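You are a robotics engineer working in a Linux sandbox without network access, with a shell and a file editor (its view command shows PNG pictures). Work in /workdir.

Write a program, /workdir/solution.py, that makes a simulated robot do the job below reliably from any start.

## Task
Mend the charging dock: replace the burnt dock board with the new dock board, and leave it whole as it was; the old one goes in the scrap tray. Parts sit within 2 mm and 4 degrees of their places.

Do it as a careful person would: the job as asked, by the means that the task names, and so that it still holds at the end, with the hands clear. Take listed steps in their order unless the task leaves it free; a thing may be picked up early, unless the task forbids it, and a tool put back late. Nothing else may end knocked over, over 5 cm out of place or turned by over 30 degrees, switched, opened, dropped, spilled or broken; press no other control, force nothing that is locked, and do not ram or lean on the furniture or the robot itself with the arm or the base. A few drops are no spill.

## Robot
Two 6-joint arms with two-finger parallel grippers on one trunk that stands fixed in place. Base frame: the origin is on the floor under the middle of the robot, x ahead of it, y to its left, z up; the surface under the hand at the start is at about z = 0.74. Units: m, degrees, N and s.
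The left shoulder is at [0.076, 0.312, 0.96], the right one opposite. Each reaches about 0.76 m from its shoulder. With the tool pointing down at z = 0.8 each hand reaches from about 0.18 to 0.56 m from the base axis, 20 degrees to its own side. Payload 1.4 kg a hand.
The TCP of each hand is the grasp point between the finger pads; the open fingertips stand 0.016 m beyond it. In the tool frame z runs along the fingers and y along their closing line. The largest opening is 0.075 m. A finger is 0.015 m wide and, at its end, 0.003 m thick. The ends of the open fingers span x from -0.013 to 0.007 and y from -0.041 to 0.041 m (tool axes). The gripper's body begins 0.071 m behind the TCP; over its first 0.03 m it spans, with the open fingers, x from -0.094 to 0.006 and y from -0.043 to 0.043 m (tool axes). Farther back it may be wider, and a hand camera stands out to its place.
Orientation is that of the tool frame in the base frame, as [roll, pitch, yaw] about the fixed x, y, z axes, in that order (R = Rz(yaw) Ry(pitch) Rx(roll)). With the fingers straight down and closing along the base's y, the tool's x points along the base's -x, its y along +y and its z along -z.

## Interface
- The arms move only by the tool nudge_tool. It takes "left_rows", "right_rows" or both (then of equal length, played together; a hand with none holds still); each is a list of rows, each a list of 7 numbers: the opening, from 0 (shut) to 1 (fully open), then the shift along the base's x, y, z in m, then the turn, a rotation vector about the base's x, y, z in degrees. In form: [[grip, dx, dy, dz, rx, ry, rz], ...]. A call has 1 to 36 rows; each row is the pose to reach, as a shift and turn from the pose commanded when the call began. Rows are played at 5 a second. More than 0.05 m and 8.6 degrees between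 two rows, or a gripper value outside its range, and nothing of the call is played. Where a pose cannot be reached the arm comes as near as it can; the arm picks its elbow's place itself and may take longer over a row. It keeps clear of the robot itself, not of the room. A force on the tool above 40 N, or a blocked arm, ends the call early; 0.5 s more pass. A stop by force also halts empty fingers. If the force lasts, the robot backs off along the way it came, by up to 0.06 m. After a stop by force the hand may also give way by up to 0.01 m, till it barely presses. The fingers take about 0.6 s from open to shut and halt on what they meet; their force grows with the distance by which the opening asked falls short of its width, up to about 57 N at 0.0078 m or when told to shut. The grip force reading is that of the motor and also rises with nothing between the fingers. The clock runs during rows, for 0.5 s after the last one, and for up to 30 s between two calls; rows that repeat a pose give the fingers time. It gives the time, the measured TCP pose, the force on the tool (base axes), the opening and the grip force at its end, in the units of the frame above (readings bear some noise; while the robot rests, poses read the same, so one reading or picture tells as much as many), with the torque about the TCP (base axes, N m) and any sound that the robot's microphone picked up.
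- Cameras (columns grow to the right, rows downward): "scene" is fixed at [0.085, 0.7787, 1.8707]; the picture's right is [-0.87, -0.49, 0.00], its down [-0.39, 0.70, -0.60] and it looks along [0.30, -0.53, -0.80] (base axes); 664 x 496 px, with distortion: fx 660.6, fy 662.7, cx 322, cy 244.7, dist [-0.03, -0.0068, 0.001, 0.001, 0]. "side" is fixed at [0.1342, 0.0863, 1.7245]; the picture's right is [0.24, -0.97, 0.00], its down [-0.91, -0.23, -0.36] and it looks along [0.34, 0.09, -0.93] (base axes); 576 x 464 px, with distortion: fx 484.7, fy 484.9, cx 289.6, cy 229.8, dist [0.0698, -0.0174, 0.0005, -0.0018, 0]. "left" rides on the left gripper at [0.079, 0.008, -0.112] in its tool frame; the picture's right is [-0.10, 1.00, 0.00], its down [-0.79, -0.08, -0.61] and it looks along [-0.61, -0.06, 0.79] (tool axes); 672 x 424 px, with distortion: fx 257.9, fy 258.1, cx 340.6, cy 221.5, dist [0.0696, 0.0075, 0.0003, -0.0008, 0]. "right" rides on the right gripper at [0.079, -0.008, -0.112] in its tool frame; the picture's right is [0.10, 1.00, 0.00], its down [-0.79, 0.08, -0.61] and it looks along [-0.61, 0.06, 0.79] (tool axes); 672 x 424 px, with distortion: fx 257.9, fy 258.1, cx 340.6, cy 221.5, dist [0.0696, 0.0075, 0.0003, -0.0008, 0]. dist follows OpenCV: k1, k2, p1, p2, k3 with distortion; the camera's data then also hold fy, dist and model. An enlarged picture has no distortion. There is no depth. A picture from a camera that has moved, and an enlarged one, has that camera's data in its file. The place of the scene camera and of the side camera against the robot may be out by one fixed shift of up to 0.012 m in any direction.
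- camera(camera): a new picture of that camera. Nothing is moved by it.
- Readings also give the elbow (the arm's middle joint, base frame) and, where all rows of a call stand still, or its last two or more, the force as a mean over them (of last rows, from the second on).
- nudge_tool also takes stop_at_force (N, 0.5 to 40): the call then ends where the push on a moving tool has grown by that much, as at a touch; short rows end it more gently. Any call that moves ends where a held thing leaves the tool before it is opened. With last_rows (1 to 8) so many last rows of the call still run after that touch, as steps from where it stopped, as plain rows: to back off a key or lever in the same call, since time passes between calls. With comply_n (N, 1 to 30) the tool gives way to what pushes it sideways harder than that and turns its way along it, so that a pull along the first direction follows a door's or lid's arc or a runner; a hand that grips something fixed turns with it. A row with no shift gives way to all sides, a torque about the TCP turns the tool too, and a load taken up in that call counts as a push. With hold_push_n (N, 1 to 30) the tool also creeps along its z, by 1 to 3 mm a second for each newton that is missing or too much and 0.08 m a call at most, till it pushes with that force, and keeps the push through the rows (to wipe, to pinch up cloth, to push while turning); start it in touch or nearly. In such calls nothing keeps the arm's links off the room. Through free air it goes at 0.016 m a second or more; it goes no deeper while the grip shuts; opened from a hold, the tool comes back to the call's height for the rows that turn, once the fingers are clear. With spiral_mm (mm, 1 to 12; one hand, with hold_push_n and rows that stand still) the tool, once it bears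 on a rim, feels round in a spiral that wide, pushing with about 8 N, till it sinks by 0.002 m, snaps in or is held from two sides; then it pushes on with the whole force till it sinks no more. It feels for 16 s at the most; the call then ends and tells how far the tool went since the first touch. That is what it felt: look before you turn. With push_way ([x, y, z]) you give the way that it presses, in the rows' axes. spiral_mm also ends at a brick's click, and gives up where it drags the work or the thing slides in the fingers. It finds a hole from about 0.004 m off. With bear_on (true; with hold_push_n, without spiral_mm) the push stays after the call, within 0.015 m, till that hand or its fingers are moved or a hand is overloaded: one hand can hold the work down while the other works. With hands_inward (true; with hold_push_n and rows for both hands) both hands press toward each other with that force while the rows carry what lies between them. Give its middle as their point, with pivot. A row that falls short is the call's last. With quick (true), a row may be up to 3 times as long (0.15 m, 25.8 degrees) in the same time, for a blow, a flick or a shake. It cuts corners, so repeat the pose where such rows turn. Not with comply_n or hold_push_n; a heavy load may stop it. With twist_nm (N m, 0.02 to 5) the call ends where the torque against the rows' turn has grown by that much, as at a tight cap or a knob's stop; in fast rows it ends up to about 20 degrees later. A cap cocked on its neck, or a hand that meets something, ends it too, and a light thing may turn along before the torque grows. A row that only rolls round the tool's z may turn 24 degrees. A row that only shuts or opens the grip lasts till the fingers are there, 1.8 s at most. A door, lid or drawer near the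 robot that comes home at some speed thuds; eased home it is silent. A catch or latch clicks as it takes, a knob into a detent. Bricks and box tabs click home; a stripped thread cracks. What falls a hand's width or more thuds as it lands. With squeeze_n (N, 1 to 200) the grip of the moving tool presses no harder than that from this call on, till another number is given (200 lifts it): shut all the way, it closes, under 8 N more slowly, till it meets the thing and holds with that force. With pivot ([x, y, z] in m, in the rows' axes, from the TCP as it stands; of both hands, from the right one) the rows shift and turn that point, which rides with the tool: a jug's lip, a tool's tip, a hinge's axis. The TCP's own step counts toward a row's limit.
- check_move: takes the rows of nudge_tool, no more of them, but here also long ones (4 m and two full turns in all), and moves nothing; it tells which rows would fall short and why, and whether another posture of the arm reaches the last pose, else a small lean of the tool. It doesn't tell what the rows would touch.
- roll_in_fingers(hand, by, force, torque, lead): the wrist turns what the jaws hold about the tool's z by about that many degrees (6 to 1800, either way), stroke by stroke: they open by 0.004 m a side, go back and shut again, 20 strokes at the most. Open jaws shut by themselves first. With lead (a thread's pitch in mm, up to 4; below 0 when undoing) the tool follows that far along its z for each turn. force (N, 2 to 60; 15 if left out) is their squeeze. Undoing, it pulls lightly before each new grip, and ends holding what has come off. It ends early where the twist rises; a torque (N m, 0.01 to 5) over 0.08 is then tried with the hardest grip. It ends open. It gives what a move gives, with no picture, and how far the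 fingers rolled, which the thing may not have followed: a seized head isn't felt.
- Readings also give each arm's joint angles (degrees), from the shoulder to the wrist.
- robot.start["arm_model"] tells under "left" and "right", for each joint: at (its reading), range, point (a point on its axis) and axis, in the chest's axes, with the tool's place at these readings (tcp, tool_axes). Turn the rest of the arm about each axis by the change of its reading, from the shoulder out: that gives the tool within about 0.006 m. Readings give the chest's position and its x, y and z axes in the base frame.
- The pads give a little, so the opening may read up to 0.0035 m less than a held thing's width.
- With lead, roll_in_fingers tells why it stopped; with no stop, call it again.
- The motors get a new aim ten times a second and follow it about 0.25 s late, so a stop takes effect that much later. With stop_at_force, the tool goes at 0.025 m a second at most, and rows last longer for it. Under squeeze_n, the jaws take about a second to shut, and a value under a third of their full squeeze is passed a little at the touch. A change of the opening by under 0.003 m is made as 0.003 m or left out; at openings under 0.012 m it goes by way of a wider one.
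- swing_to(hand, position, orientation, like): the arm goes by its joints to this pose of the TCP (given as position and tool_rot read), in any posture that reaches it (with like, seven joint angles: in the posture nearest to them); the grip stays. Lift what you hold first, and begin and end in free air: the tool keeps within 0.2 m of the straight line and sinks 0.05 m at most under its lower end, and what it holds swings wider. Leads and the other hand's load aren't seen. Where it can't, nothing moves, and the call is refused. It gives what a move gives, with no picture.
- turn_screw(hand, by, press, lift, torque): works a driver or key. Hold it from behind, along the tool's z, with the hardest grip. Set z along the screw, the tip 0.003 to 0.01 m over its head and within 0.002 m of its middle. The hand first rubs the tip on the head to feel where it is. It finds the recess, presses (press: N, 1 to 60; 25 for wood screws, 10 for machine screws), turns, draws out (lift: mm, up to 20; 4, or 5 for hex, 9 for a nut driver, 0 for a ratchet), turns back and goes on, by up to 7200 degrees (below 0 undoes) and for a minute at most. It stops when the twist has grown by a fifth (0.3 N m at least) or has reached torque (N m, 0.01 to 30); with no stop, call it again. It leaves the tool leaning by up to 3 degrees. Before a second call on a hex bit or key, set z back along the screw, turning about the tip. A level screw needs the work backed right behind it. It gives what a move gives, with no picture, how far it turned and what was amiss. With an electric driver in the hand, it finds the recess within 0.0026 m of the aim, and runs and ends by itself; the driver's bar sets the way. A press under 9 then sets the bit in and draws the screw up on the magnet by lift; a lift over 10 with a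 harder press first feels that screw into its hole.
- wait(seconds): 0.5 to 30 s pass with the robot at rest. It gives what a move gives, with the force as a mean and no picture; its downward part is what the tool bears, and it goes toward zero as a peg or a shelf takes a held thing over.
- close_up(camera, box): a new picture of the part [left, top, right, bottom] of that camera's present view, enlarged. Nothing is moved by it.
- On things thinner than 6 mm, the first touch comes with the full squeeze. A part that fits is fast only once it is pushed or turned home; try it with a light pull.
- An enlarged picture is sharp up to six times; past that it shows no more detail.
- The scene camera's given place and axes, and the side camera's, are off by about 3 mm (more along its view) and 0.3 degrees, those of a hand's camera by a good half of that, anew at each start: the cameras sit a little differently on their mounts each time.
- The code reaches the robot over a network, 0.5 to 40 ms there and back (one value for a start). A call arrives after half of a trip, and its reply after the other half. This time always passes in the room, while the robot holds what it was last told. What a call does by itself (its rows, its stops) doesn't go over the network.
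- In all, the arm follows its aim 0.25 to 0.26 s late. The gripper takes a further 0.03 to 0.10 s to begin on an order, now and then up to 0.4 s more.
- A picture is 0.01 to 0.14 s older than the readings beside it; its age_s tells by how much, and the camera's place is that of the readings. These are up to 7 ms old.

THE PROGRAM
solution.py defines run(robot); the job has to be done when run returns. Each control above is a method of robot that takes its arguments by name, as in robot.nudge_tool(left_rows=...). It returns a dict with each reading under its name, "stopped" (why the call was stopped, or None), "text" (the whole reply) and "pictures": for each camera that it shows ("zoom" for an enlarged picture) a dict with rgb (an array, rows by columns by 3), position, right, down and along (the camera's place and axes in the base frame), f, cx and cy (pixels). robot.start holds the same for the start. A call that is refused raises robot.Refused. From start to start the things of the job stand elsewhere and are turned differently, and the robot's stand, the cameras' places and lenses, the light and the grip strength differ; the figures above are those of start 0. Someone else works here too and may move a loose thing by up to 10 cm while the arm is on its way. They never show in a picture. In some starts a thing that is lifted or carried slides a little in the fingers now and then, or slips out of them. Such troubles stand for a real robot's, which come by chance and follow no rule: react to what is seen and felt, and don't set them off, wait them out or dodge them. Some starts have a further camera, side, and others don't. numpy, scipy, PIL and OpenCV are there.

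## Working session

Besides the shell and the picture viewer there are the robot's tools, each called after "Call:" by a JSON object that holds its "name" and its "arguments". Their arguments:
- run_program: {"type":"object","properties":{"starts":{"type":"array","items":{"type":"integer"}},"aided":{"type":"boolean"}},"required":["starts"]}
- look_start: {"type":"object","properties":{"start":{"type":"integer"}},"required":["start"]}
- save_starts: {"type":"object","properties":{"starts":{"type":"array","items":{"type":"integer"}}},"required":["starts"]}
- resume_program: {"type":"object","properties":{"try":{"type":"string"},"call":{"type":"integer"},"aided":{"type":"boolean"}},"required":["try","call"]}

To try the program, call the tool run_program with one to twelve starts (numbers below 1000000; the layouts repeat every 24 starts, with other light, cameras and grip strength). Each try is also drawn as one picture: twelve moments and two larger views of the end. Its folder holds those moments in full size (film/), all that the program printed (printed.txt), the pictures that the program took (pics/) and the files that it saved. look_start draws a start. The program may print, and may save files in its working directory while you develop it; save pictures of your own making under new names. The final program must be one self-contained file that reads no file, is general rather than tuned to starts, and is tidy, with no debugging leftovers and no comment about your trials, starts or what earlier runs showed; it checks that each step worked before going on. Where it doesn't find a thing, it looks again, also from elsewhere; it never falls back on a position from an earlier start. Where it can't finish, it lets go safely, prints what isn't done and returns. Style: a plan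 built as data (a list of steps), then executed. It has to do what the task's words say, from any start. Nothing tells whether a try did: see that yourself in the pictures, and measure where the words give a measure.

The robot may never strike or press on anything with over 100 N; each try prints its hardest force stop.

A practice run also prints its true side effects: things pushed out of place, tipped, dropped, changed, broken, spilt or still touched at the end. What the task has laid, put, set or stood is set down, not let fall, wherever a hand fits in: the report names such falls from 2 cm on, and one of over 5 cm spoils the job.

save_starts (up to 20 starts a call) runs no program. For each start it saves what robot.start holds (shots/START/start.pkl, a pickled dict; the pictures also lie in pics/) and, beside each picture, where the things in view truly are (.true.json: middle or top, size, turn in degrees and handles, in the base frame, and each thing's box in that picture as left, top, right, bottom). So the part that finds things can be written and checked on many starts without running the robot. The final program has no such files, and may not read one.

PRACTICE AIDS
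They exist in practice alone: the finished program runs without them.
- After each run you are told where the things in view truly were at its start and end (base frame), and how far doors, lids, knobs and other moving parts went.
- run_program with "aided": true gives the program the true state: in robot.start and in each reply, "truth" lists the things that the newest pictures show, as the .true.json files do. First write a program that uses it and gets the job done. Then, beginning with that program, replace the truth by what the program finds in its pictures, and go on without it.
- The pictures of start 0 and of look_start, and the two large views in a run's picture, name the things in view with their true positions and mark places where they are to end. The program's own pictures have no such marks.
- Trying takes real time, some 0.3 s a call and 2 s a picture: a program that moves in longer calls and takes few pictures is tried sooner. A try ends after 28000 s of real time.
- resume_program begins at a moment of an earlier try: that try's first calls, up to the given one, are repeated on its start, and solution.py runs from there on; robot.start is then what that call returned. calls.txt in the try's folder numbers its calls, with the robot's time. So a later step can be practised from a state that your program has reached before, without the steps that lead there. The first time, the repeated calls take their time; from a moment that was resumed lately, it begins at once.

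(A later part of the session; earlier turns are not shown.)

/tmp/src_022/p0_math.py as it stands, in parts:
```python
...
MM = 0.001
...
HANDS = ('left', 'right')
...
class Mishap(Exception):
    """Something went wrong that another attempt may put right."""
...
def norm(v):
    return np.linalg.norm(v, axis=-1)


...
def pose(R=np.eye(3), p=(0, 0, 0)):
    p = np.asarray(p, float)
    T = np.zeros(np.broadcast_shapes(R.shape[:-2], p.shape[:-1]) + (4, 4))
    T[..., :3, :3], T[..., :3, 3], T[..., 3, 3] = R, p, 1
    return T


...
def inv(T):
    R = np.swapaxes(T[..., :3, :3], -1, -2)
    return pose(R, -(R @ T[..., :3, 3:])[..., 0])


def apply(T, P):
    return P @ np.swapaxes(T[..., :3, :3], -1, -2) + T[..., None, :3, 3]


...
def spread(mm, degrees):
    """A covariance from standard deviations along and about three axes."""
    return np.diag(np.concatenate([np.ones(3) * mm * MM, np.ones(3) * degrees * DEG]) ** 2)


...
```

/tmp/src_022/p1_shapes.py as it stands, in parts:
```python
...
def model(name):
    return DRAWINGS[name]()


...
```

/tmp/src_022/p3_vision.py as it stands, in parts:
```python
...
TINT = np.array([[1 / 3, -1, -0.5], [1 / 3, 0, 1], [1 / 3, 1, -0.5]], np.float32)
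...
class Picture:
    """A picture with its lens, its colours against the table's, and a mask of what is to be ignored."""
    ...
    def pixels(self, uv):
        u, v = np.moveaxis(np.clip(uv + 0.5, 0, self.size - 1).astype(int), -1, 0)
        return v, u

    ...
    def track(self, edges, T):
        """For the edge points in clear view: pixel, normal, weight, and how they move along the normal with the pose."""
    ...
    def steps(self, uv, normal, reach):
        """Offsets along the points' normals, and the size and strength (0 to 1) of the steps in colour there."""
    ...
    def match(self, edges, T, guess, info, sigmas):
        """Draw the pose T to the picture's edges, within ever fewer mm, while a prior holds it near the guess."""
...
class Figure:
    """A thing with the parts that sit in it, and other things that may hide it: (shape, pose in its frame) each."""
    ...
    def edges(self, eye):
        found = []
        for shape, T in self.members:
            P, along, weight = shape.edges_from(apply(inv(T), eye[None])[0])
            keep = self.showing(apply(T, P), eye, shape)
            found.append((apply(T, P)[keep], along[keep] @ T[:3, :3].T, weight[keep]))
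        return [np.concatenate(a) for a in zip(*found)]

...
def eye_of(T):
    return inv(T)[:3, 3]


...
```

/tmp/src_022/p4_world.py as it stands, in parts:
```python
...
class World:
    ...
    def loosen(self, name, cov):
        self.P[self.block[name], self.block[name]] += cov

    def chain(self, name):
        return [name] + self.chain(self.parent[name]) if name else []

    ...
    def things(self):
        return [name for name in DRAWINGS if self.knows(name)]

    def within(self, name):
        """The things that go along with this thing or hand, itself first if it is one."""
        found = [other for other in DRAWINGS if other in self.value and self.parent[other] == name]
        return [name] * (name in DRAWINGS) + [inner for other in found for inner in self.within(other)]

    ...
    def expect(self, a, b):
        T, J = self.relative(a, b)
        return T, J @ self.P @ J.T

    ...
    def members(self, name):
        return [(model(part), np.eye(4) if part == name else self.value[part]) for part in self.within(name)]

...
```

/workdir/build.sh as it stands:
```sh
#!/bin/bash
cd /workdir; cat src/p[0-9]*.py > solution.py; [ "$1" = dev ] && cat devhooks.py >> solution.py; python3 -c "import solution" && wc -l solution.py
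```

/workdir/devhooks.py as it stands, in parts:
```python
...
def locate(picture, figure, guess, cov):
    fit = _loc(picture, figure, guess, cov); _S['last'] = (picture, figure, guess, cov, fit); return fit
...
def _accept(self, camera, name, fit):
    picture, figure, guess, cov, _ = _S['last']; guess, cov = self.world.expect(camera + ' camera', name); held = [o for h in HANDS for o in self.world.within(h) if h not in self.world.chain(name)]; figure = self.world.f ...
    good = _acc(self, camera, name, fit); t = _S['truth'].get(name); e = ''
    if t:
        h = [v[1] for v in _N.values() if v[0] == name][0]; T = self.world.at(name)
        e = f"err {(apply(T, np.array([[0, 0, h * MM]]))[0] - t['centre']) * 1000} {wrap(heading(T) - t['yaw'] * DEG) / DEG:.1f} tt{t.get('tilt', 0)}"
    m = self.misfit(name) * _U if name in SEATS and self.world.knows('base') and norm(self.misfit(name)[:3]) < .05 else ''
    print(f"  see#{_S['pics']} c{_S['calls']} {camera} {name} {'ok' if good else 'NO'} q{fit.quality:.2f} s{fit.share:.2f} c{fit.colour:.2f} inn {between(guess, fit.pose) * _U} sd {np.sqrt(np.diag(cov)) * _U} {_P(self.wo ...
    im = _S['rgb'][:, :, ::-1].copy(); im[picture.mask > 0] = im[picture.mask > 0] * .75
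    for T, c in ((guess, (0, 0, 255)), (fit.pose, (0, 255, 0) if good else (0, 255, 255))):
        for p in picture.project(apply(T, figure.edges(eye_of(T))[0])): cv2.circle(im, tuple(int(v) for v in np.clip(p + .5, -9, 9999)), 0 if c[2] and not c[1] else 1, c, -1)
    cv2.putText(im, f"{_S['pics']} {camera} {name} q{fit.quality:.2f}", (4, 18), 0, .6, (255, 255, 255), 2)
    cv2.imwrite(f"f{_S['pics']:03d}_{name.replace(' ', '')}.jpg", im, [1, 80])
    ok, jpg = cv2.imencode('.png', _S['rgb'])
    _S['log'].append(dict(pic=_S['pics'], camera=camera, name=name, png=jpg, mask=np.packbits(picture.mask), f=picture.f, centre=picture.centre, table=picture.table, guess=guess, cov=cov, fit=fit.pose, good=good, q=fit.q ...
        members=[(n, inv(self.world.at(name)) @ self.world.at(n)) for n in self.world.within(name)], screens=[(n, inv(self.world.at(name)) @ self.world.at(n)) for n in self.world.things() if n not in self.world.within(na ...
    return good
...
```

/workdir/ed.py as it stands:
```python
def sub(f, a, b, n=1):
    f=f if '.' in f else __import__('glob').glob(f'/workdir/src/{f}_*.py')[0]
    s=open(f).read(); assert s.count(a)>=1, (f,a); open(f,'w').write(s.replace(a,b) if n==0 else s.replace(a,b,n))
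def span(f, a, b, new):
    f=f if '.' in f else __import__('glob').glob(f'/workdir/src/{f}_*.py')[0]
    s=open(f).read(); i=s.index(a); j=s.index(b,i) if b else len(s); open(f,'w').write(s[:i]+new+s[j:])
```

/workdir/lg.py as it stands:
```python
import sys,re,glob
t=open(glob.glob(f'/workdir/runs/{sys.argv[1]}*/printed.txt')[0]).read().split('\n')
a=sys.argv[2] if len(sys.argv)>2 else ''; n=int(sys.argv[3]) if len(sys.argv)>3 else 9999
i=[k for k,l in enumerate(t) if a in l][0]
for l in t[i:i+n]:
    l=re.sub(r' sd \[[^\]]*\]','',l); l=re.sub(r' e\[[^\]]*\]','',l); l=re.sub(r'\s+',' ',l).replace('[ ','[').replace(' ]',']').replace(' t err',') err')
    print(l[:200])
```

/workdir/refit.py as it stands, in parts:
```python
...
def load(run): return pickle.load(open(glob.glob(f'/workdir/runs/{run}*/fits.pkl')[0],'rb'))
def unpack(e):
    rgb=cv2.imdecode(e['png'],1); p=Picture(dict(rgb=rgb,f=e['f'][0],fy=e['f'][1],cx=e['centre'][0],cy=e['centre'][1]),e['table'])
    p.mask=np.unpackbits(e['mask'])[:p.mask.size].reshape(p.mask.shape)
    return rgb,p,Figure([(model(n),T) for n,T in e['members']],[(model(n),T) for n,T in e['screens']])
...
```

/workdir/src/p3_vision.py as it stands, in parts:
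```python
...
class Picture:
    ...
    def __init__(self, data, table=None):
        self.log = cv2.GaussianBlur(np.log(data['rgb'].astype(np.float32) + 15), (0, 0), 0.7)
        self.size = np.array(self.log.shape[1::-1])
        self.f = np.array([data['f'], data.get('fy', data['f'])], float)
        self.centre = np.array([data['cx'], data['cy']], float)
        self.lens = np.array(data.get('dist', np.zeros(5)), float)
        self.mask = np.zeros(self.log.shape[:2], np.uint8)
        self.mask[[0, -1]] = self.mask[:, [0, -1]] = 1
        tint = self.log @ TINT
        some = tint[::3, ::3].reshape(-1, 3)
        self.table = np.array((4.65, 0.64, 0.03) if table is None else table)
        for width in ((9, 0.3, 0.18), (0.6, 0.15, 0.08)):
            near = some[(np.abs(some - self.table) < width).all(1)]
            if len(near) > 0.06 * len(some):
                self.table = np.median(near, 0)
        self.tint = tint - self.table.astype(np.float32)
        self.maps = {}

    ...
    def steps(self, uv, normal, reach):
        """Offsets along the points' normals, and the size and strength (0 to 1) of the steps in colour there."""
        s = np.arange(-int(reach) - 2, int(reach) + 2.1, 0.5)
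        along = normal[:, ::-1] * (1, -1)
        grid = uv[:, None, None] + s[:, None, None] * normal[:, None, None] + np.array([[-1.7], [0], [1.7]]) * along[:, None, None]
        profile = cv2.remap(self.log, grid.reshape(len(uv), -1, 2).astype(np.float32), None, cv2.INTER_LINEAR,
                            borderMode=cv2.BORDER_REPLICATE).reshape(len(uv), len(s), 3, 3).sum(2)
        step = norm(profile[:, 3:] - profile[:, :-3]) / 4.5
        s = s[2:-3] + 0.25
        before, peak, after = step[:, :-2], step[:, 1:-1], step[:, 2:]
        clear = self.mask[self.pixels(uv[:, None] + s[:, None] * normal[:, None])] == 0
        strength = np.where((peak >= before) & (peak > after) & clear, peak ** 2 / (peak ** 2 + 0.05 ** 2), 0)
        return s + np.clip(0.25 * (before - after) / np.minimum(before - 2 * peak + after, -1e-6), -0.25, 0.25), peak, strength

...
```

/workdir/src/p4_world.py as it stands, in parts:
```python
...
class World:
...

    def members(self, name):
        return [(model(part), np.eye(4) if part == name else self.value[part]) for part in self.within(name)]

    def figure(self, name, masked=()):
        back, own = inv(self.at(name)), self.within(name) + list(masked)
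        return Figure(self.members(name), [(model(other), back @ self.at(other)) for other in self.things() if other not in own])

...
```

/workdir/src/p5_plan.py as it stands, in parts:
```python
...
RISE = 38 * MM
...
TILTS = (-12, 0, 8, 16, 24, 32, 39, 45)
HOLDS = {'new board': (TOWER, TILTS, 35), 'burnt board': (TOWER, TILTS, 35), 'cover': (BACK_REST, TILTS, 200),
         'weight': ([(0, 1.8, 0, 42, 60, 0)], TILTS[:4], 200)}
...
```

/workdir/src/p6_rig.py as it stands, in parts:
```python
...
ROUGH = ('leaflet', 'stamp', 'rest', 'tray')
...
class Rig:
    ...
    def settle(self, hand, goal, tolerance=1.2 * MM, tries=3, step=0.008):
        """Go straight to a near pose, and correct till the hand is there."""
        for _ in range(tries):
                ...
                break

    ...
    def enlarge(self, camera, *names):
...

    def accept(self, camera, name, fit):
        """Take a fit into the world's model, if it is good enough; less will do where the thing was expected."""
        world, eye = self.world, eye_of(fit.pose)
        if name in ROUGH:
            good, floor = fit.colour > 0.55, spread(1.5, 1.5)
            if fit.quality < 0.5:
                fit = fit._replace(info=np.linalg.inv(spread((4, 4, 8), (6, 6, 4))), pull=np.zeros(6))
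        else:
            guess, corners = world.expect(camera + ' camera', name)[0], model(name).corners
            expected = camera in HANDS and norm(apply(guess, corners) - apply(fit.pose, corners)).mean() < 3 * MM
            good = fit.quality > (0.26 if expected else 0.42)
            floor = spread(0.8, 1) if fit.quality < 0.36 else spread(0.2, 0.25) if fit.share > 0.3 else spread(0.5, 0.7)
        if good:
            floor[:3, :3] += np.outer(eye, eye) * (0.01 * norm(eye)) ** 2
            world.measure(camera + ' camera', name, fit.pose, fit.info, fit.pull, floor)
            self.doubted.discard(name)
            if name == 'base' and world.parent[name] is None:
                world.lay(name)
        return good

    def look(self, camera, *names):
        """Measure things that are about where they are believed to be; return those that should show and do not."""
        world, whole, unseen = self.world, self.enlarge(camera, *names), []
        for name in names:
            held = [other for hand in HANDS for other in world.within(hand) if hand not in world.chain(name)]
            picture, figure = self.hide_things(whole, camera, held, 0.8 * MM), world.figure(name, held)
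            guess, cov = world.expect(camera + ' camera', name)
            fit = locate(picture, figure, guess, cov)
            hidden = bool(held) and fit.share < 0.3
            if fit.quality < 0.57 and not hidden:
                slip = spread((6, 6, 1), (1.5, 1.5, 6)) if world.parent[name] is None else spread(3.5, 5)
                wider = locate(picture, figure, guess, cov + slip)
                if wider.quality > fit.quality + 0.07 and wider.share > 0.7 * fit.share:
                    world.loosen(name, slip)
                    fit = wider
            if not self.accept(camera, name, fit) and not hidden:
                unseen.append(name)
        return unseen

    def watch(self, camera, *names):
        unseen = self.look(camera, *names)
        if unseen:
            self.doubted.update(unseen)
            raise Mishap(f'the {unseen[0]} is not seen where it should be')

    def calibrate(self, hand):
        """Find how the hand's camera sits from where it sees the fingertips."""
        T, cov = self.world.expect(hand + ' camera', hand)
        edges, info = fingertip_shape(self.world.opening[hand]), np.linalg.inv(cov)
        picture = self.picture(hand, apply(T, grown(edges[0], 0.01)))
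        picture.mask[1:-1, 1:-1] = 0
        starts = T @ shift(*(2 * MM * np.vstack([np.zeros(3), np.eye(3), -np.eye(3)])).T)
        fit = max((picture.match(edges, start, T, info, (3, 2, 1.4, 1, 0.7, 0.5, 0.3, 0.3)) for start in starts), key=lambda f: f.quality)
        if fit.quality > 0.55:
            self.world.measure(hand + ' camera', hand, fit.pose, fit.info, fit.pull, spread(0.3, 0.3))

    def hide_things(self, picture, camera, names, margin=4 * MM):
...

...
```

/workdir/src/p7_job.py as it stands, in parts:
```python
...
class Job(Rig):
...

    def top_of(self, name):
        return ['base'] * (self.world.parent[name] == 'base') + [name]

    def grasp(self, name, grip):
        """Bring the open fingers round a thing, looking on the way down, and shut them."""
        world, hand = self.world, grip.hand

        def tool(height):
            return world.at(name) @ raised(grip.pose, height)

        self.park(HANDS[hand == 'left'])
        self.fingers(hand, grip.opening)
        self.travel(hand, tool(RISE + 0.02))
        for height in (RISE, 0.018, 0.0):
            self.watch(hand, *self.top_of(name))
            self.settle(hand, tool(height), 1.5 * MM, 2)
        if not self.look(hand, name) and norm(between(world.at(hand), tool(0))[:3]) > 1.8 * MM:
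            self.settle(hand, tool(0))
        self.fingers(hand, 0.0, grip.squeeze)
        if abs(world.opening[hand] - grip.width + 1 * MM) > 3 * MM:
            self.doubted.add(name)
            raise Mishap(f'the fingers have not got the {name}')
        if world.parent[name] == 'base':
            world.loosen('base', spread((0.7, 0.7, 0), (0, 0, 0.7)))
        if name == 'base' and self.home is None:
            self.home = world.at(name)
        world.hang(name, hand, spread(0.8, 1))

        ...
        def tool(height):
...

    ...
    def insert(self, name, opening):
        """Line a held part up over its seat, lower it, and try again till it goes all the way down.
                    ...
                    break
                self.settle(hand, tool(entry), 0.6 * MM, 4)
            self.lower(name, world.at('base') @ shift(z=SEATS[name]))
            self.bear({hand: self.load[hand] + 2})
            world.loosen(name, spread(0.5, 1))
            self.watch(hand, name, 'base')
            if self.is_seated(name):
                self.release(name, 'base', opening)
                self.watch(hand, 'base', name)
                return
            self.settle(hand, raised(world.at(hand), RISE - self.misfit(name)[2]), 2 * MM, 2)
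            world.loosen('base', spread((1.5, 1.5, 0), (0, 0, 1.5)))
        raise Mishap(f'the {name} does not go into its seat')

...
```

View /workdir/v/a.png

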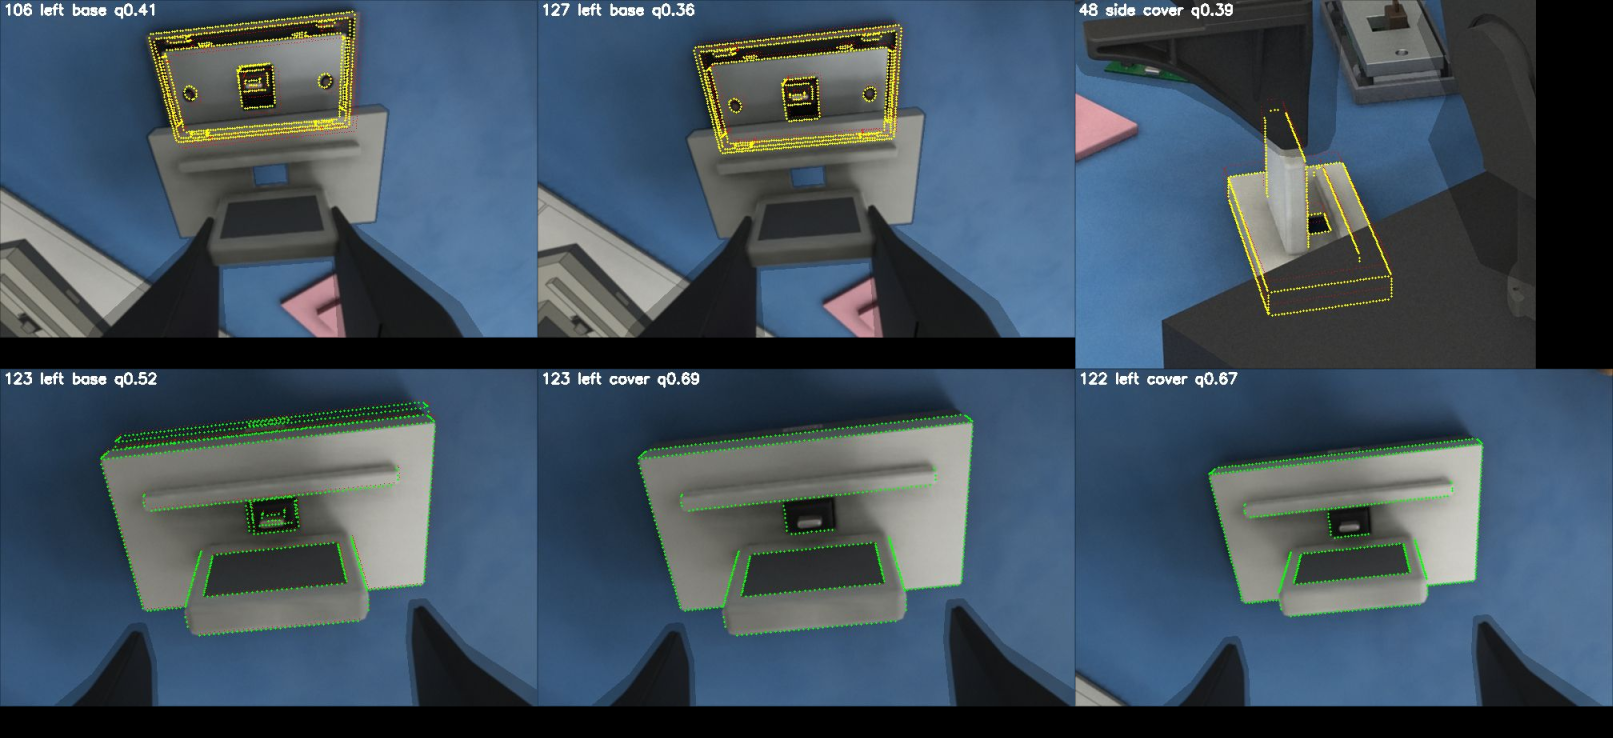

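```bash
cd /workdir && cat > t22.py <<'E'
from refit import *
# per-edge agreement of the base's edges over many good fits
out=[]
for run,pic in (('023_start26',127),('022_start31',119),('023_start30',None),('022_start25',None)):
    L=[e for e in load(run) if e['name']=='base' and e['camera'] in HANDS and [n for n,_ in e['members']]==['base','weight','new board']]
    e=[e for e in L if e['pic']==pic][0] if pic else L[1]
    rgb,p,fig=unpack(e); T=e['fit']; ed=fig.edges(eye_of(T)); uv,normal,weight,J=p.track(ed,T)
    off,size,st=p.steps(uv,normal,3); s=(st*np.exp(-.5*(off/1.2)**2)).max(1)
    im=cv2.resize(rgb[:,:,::-1],None,fx=2.5,fy=2.5,interpolation=cv2.INTER_CUBIC); im=(255*(im/255.)**.6).astype(np.uint8)
    for q,v in zip(uv,s): cv2.circle(im,tuple(int(x) for x in (q+.5)*2.5),1,(0,int(255*v),int(255*(1-v))),-1)
    c=(uv.mean(0)*2.5).astype(int); im=cv2.copyMakeBorder(im,400,400,500,500,0)[c[1]+400-230:c[1]+400+230,c[0]+500-400:c[0]+500+400]; out.append(im)
    b=rgb.mean(2)[p.pixels(uv)]
    print(run,e['pic'],round(e['q'],2),[(lo,round(float(weight[(b>=lo)&(b<hi)].sum())),round(float(np.average(s[(b>=lo)&(b<hi)],weights=weight[(b>=lo)&(b<hi)])),2)) for lo,hi in ((0,15),(15,25),(25,35),(35,50),(50,80),(80,255)) if ((b>=lo)&(b<hi)).any()])
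cv2.imwrite('v/a.png',np.vstack([np.hstack(out[:2]),np.hstack(out[2:])]))
E
python3 t22.py
```

```text
023_start26 127 0.36 [(0, 1, 0.5), (15, 31, 0.64), (25, 42, 0.82), (35, 116, 0.85), (50, 246, 0.72), (80, 73, 0.62)]
022_start31 119 0.39 [(0, 19, 0.66), (15, 17, 0.68), (25, 27, 0.76), (35, 109, 0.8), (50, 307, 0.79), (80, 50, 0.76)]
023_start30 108 0.59 [(0, 65, 0.91), (15, 77, 0.92), (25, 117, 0.94), (35, 200, 0.81), (50, 209, 0.79), (80, 31, 0.96)]
022_start25 106 0.53 [(0, 4, 0.68), (15, 6, 0.86), (25, 42, 0.88), (35, 88, 0.92), (50, 262, 0.86), (80, 152, 0.8)]
```

View /workdir/v/a.png

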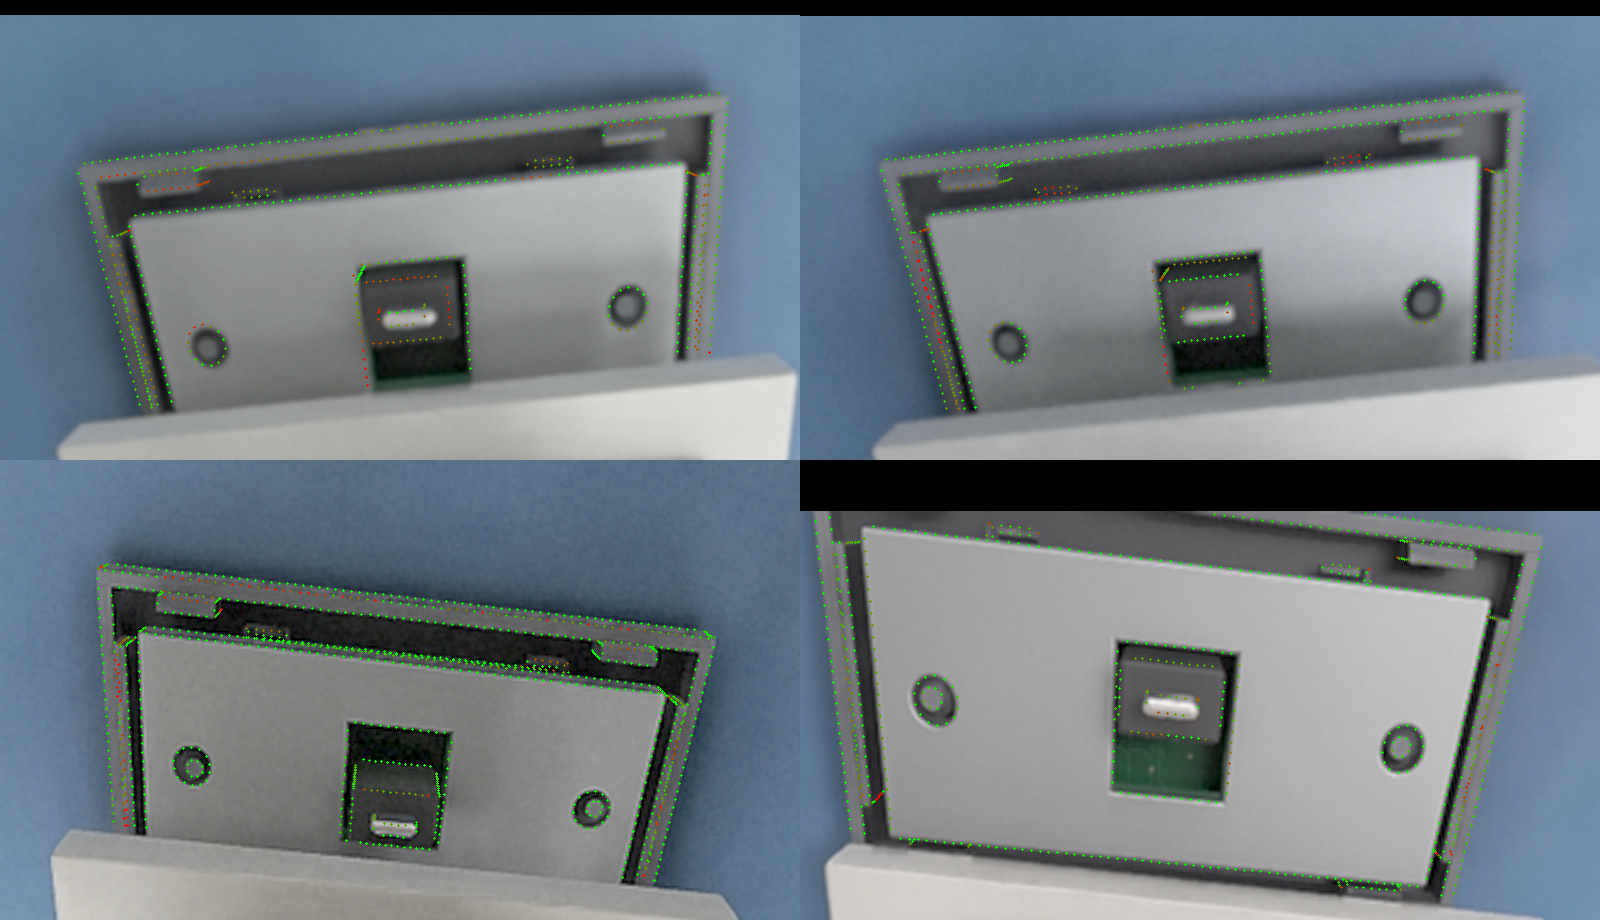

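```bash
cd /workdir && cat > t23.py <<'E'
from refit import *
import collections
def steps(self, uv, normal, reach):
    s = np.arange(-int(reach) - 2, int(reach) + 2.1, 0.5)
    along = normal[:, ::-1] * (1, -1)
    grid = uv[:, None, None] + s[:, None, None] * normal[:, None, None] + np.array([[-1.7], [0], [1.7]]) * along[:, None, None]
    profile = cv2.remap(self.lin, grid.reshape(len(uv), -1, 2).astype(np.float32), None, cv2.INTER_LINEAR, borderMode=cv2.BORDER_REPLICATE).reshape(len(uv), len(s), 3, 3).mean(2)
    step = norm(profile[:, 3:] - profile[:, :-3])
    size = norm(np.log(profile[:, 4:-1] / profile[:, 1:-4])) / 1.5 / G
    s = s[2:-3] + 0.25
    before, peak, after = step[:, :-2], step[:, 1:-1], step[:, 2:]
    clear = self.mask[self.pixels(uv[:, None] + s[:, None] * normal[:, None])] == 0
    strength = np.where((peak >= before) & (peak > after) & clear, size ** 2 / (size ** 2 + 0.05 ** 2), 0)
    return s + np.clip(0.25 * (before - after) / np.minimum(before - 2 * peak + after, -1e-6), -0.25, 0.25), size, strength
Picture.steps=steps
Gs=(0.05,0.5,1,1.5,2.2)
for run in sys.argv[1:]:
    Q=collections.defaultdict(list)
    for e in load(run)[3::3]:
        if e['name'] in ROUGH if 0 else e['name'] in ('leaflet','rest','stamp','tray') or e['q']<.33: continue
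        rgb,p,fig=unpack(e); T=e['fit']; ed=fig.edges(eye_of(T)); row=[]
        for G in Gs:
            p.lin=cv2.GaussianBlur((rgb.astype(np.float32)+15)**G,(0,0),.7)
            f=p.match(ed,T,T,np.linalg.inv(spread(3,2)),(.7,.5,.35,.3,.3)); row.append((f.quality,(norm(f.pose[:3,3])-norm(T[:3,3]))*1000))
        Q[e['name'] if e['camera'] in HANDS else 'far'].append(row)
    print(run)
    for k,v in Q.items(): v=np.array(v); print(f'  {k:12s}',len(v),v[...,0].mean(0),v[...,1].mean(0))
E
(python3 t23.py 023_start26 022_start31 023_start30 > v/a.txt &); python3 t23.py 022_start25 023_start37 023_start51 > v/b.txt; sleep 4; cat v/a.txt v/b.txt
```

```text
023_start26
  base         26 [0.53 0.55 0.57 0.57 0.55] [0.06 0.11 0.16 0.19 0.23]
  cover        19 [0.63 0.65 0.66 0.66 0.65] [0.02 0.14 0.26 0.38 0.54]
  far          1 [0.39 0.39 0.39 0.39 0.39] [0.12 0.45 0.8  1.13 1.46]
  weight       6 [0.68 0.7  0.71 0.72 0.71] [-0.03  0.22  0.49  0.74  1.06]
  burnt board  2 [0.69 0.7  0.7  0.7  0.7 ] [-0.01 -0.02 -0.05 -0.07 -0.1 ]
  new board    4 [0.58 0.59 0.61 0.62 0.62] [-0.12 -0.19 -0.27 -0.34 -0.4 ]
022_start31
  base         21 [0.54 0.56 0.57 0.56 0.55] [0.14 0.27 0.44 0.4  0.49]
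  cover        17 [0.66 0.68 0.69 0.7  0.68] [0.02 0.14 0.26 0.38 0.55]
  weight       6 [0.65 0.67 0.69 0.7  0.68] [-0.04  0.2   0.44  0.67  0.98]
  burnt board  5 [0.56 0.57 0.59 0.6  0.61] [-0.08 -0.11 -0.09 -0.06 -0.05]
  new board    8 [0.58 0.59 0.61 0.62 0.62] [-0.06 -0.24 -0.49 -0.62 -0.76]
  far          1 [0.42 0.4  0.38 0.35 0.33] [ 0.57  0.58  0.46  0.21 -0.1 ]
023_start30
  base         19 [0.64 0.64 0.64 0.63 0.62] [0.02 0.04 0.06 0.08 0.11]
  cover        8 [0.72 0.71 0.71 0.7  0.69] [0.   0.04 0.08 0.12 0.16]
  weight       7 [0.8  0.8  0.79 0.79 0.78] [0.   0.07 0.15 0.21 0.29]
  burnt board  2 [0.54 0.53 0.55 0.52 0.53] [-0.02  0.1  -0.07  0.05  0.27]
  new board    6 [0.7  0.71 0.72 0.72 0.72] [ 0.01 -0.   -0.02 -0.04 -0.07]
022_start25
  base         18 [0.67 0.67 0.67 0.67 0.65] [-0.02  0.03  0.09  0.13  0.18]
  cover        8 [0.8  0.8  0.79 0.78 0.76] [0.01 0.08 0.16 0.24 0.34]
  weight       5 [0.77 0.77 0.77 0.76 0.75] [-0.02  0.02  0.06  0.12  0.19]
  burnt board  5 [0.65 0.66 0.66 0.67 0.66] [-0.   -0.05 -0.09 -0.12 -0.15]
  new board    5 [0.7  0.7  0.7  0.7  0.69] [-0.   -0.38 -0.5  -0.6  -0.7 ]
023_start37
  base         16 [0.64 0.65 0.64 0.63 0.61] [-0.    0.01  0.03  0.05  0.07]
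  cover        7 [0.65 0.65 0.65 0.65 0.64] [0.   0.04 0.07 0.1  0.14]
  weight       8 [0.76 0.76 0.76 0.75 0.73] [0.01 0.1  0.2  0.31 0.47]
  burnt board  5 [0.7  0.72 0.73 0.73 0.73] [-0.05 -0.19 -0.34 -0.44 -0.55]
  new board    5 [0.65 0.66 0.65 0.63 0.62] [-0.   -0.07 -0.13 -0.18 -0.19]
023_start51
  base         19 [0.66 0.66 0.65 0.65 0.64] [-0.01  0.03  0.07  0.11  0.17]
  cover        9 [0.77 0.77 0.77 0.77 0.77] [0.01 0.07 0.14 0.2  0.29]
  weight       7 [0.77 0.77 0.77 0.76 0.74] [-0.    0.12  0.25  0.38  0.55]
  burnt board  5 [0.65 0.66 0.67 0.68 0.68] [-0.   -0.02 -0.05 -0.07 -0.11]
  new board    6 [0.66 0.66 0.67 0.68 0.68] [-0.04 -0.06 -0.12 -0.16 -0.21]
```

```bash
cd /workdir && cat > /tmp/e3.py <<'E'
import sys; sys.path.insert(0,'/workdir')
from ed import *
sub('p3',"""        self.log = cv2.GaussianBlur(np.log(data['rgb'].astype(np.float32) + 15), (0, 0), 0.7)
        self.size = np.array(self.log.shape[1::-1])""","""        self.rgb = cv2.GaussianBlur(data['rgb'].astype(np.float32) + 15, (0, 0), 0.7)
        self.size = np.array(self.rgb.shape[1::-1])""")
sub('p3',"np.zeros(self.log.shape[:2], np.uint8)","np.zeros(self.rgb.shape[:2], np.uint8)")
sub('p3',"tint = self.log @ TINT","tint = np.log(self.rgb) @ TINT")
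sub('p3',"cv2.remap(self.log,","cv2.remap(self.rgb,")
sub('p3',"""        step = norm(profile[:, 3:] - profile[:, :-3]) / 4.5
""","""        step, size = norm(profile[:, 3:] - profile[:, :-3]), norm(np.log(profile[:, 4:-1] / profile[:, 1:-4])) / 1.5
""")
sub('p3',"peak ** 2 / (peak ** 2 + 0.05 ** 2), 0)","size ** 2 / (size ** 2 + 0.05 ** 2), 0)")
sub('p3',"-0.25, 0.25), peak, strength","-0.25, 0.25), size, strength")
sub('p4','''    def members(self, name):
        return [(model(part), np.eye(4) if part == name else self.value[part]) for part in self.within(name)]
''','''    def members(self, name, without=()):
        return [(model(part), np.eye(4) if part == name else self.value[part]) for part in self.within(name) if part not in without]
''')
sub('p4',"return Figure(self.members(name), [","return Figure(self.members(name, masked), [")
sub('p6','''            expected = camera in HANDS and norm(apply(guess, corners) - apply(fit.pose, corners)).mean() < 3 * MM
            good = fit.quality > (0.26 if expected else 0.42)
            floor = spread(0.8, 1) if fit.quality < 0.36 else spread(0.2, 0.25) if fit.share > 0.3 else spread(0.5, 0.7)
''','''            expected = camera in HANDS and norm(apply(guess, corners) - apply(fit.pose, corners)).mean() < 8 * MM
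            good = fit.quality > (0.31 if expected and fit.share > 0.4 else 0.42)
            floor = spread(0.2, 0.25) if fit.share > 0.3 and fit.quality > 0.38 else spread(0.5, 0.7)
''')
span('p6','    def look(self','    def calibrate','''    def look(self, camera, *names):
        """Measure things that are about where they are believed to be; return those that should show and do not.

        What is held, and a part that is measured by itself, is masked while the rest is measured.
        """
        world, whole, unseen = self.world, self.enlarge(camera, *names), []
        for name in names:
            masked = [other for other in world.things() if other not in world.chain(name)
                      and (other in names and world.parent[other] == name or world.chain(other)[-1] in set(HANDS) - set(world.chain(name)))]
            picture, figure = self.hide_things(whole, camera, masked, 0.8 * MM), world.figure(name, masked)
            guess, cov = world.expect(camera + ' camera', name)
            fit = locate(picture, figure, guess, cov)
            hidden = bool(masked) and fit.share < 0.4
            if fit.quality < 0.57 and not hidden:
                slip = spread((6, 6, 1), (1.5, 1.5, 6)) if world.parent[name] is None else spread(3.5, 5)
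                wider = locate(picture, figure, guess, cov + slip)
                if wider.quality > fit.quality + 0.07 and wider.share > 0.7 * fit.share:
                    world.loosen(name, slip)
                    fit = wider
            if not self.accept(camera, name, fit) and not hidden:
                unseen.append(name)
        return unseen

    def watch(self, camera, *names, also=()):
        """Look at things that have to be seen, and at others that need not."""
        unseen = [name for name in self.look(camera, *names, *also) if name in names]
        if unseen:
            self.doubted.update(unseen)
            raise Mishap(f'the {unseen[0]} is not seen where it should be')

''')
sub('p7','''    def top_of(self, name):
        return ['base'] * (self.world.parent[name] == 'base') + [name]

''','')
sub('p7','''        for height in (RISE, 0.018, 0.0):
            self.watch(hand, *self.top_of(name))
            self.settle(hand, tool(height), 1.5 * MM, 2)
''','''        for seen, height in ((world.chain(name)[-1], RISE), (name, 0.018), (name, 0.0)):
            self.watch(hand, seen)
            self.settle(hand, tool(height), 1.5 * MM, 2)
''')
sub('p7',"self.watch(hand, 'base', name)\n                return","self.watch(hand, name, also=['base'])\n                return")
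sub('devhooks.py',"held = [o for h in HANDS for o in self.world.within(h) if h not in self.world.chain(name)]; figure = self.world.figure(name, held)","held = [o for o in self.world.things() if model(o) not in [m for m, _ in figure.members + figure.screens]]")
sub('devhooks.py',"for n in self.world.within(name)], screens","for n in self.world.within(name) if n not in held], screens")
E
python3 /tmp/e3.py; grep -n "\.log\b" src/*.py devhooks.py | grep -v "np.log"; ./build.sh dev; python3 lg.py 023_start51 "STEP set the cover" 24 | cut -c1-170;  python3 lg.py 023_start37 "see#67" 10 | cut -c1-170
```

```text
1973 solution.py
STEP set the cover aside c99 t174
 settle c102 left (379,-39,75.0 y-134.3) err [-0.1 0.8 -1.8] 0.6 F[0.0, -0.4, -0.5]
 settle c104 left (379,-40,90.5 y-134.5) err [0.3 0.2 1.7] 0.1 F[-0.5, 1.0, -0.3]
 settle c105 left (379,-40,103.3 y-134.6) err [-0.4 -0.2 -1.5] 0.1 F[0.5, -0.6, -0.8]
 see#43 c106 left cover ok q0.70 s0.91 c0.83 inn [-0.6 0. -0.3 0.4 0.1 -0.1] (371,-48,53.2 y-44.7 t0.5) err [-3.2 0. 1.1] 0.3 tt1 [0. 1.5 43. 0.5 0.2 0.]
 leg cover left tilt 0 w56 goal 2101 (460,250,0.0 y-30.0 t0.0) t184
 !! 107 nudge_tool stopped in row 6 (left hand): the held thing left the tool; the commanded pose is now the measured one []
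While trying to set the cover aside: a move was stopped (stopped in row 6 (left hand): the held thing left the tool; the commanded pose is now the measured one)
 fingers c109 left (0.075,) -> 75.0 0.1N
 see#44 c110 left cover ok q0.70 s0.79 c0.73 inn [-8.2 -32.7 0.5 -0.3 -0.1 -2.3] (455,-17,-0.2 y-42.9 t1.5) err [10.4 5.1 -0.4] 0.1 tt0 
 travel c112 left (249,331,228.1 y155.1 t179.6) err [-0.9 1.3 -1.9]
STEP set the weight aside c112 t195
 leg weight right tilt 0 w42 goal 431 (360,-210,0.0 y-30.0 t0.0) t200
 fingers c115 right (0.06,) -> 60.2 0.0N
 travel c116 right (372,-48,85.8 y135.2 t179.8) err [-0.3 0.1 -1.4]
 see#47 c117 right base ok q0.67 s1.00 c0.91 inn [-1.5 0.5 1.8 0.2 0.3 0.2] (371,-47,0.0 y-44.8 t0.0) err [-1.8 1.7 0.2] 0.2 tt0 
 see#47 c117 right weight ok q0.79 s0.94 c0.86 inn [-0.3 -0.1 0.8 0. 0.2 0.1] (371,-47,11.5 y-44.8 t0.1) err [-1.9 1.6 0.5] 0.2 tt0 [-0. -0.1 0.1 0. 0.1 0.]
 settle c119 right (371,-48,66.8 y135.3) err [-0.6 0.4 -0.4] 0.1 F[0.1, 0.0, -0.1]
 see#48 c120 right base ok q0.63 s1.00 c0.91 inn [1.9 -0.4 -0.1 -0.2 -0.1 -0.2] (371,-47,0.0 y-44.8 t0.0) err [-1.6 1.8 0.2] 0.2 tt0 
 see#48 c120 right weight ok q0.78 s0.94 c0.86 inn [-0.1 -0.1 0.6 0. 0.3 -0.1] (371,-47,11.5 y-44.7 t0.1) err [-1.7 1.8 0.5] 0.3 tt0 [-0. -0.1 0.1 0. 0.1 0.]
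 settle c121 right (371,-47,47.6 y135.5) err [-0.9 0.7 0.3] 0.4 F[0.7, -0.3, 0.1]
 see#49 c122 right base ok q0.61 s1.00 c0.88 inn [-0.1 -0.3 -0.3 -0.1 0.1 -0.] (371,-47,0.0 y-44.8 t0.0) err [-1.6 1.8 0.2] 0.2 tt0 
 see#49 c122 right weight ok q0.78 s0.94 c0.86 inn [-0.1 -0. 0.5 0.1 0. 0.] (371,-47,11.6 y-44.7 t0.1) err [-1.7 1.8 0.6] 0.3 tt0 [-0.1 -0.1 0.2 0.1 0.1 0.]
 settle c123 right (372,-48,29.6 y135.2) err [0.1 -0. 0.2] 0.1 F[-0.5, 0.0, -0.1]
 see#67 c180 right burnt board NO q0.06 s1.00 c0.10 inn [0.5 -1.6 0.4 -0.2 -0.2 -0.1] (328,-122,-0.0 y120.3 t0.1) err [70.4 64.5 0.3] 1.3 tt0 
While trying to put the burnt board in the scrap tray: the burnt board is not seen where it should be
 travel c182 right (250,-331,229.1 y-154.9 t179.3) err [0.1 -1.2 -0.9]
 see#70 c185 side burnt board ok q0.56 s1.00 c0.87 inn [2.1 0.5 4.2 -0.1 -0.1 -45.] (262,-190,3.1 y119.3 t0.2) err [3.8 -3.4 3.4] 0.3 tt0 
 find burnt board True in ['side', 'scene']
 leg burnt board right tilt 0 w10 goal 2 (516,-116,4.0 y-63.2 t0.1) t303
 fingers c186 right (0.026000000000000002,) -> 26.0 0.1N
 travel c187 right (265,-189,84.8 y119.4 t179.6) err [-0.6 0.5 -1.2]
 see#71 c188 right burnt board ok q0.62 s1.00 c0.69 inn [7. -5.4 -5.8 0.3 -0.3 2.8] (265,-184,-0.0 y119.5 t0.2) err [7.5 3.1 0.3] 0.5 tt0 
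 settle c189 right (269,-184,63.7 y119.4) err [-0.8 -0.5 0.7] 0.5 F[0.0, 0.1, 1.0]
```

```bash
cd /workdir && ls && wc -l src/* && cat build.sh && ls runs | tail -20
```

```text
arm.py
b1.py
b2.py
b3.py
b4.py
b5.py
ba.py
baseviews.pkl
boardviews.pkl
build.sh
crop.py
dev.py
devhooks.py
dockviews.pkl
ed.py
exp1.py
exp2.py
exp3.py
exp4.py
exp5.py
exp6.py
exp7.py
exp8.py
exp9.py
exp_lib.py
exp_lib2.py
exp_lib3.py
hand0.py
kin.py
lg.py
models0.py
mont.py
pics
play.pkl
refit.py
runs
shape0.py
shots
sm.py
solution.py
src
start0
t1.py
t10.py
t11.py
t12.py
t13.py
t14.py
t15.py
t16.py
t17.py
t18.py
t19.py
t2.py
t20.py
t21.py
t22.py
t23.py
t3.py
t4.py
t5.py
t6.py
t7.py
t8.py
t9.py
tab.py
twohand.pkl
v
weightviews.pkl
  103 src/p0_math.py
  325 src/p1_shapes.py
   94 src/p2_arm.py
  238 src/p3_vision.py
  138 src/p4_world.py
  293 src/p5_plan.py
  279 src/p6_rig.py
  436 src/p7_job.py
 1906 total
#!/bin/bash
cd /workdir; cat src/p[0-9]*.py > solution.py; [ "$1" = dev ] && cat devhooks.py >> solution.py; python3 -c "import solution" && wc -l solution.py
016_start11
017_start11
018_start11
019_start11
020_start11
021_start0
021_start11
021_start4
022_start25
022_start27
022_start29
022_start31
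022_start33
022_start36
023_start26
023_start30
023_start37
023_start41
023_start46
023_start51
```

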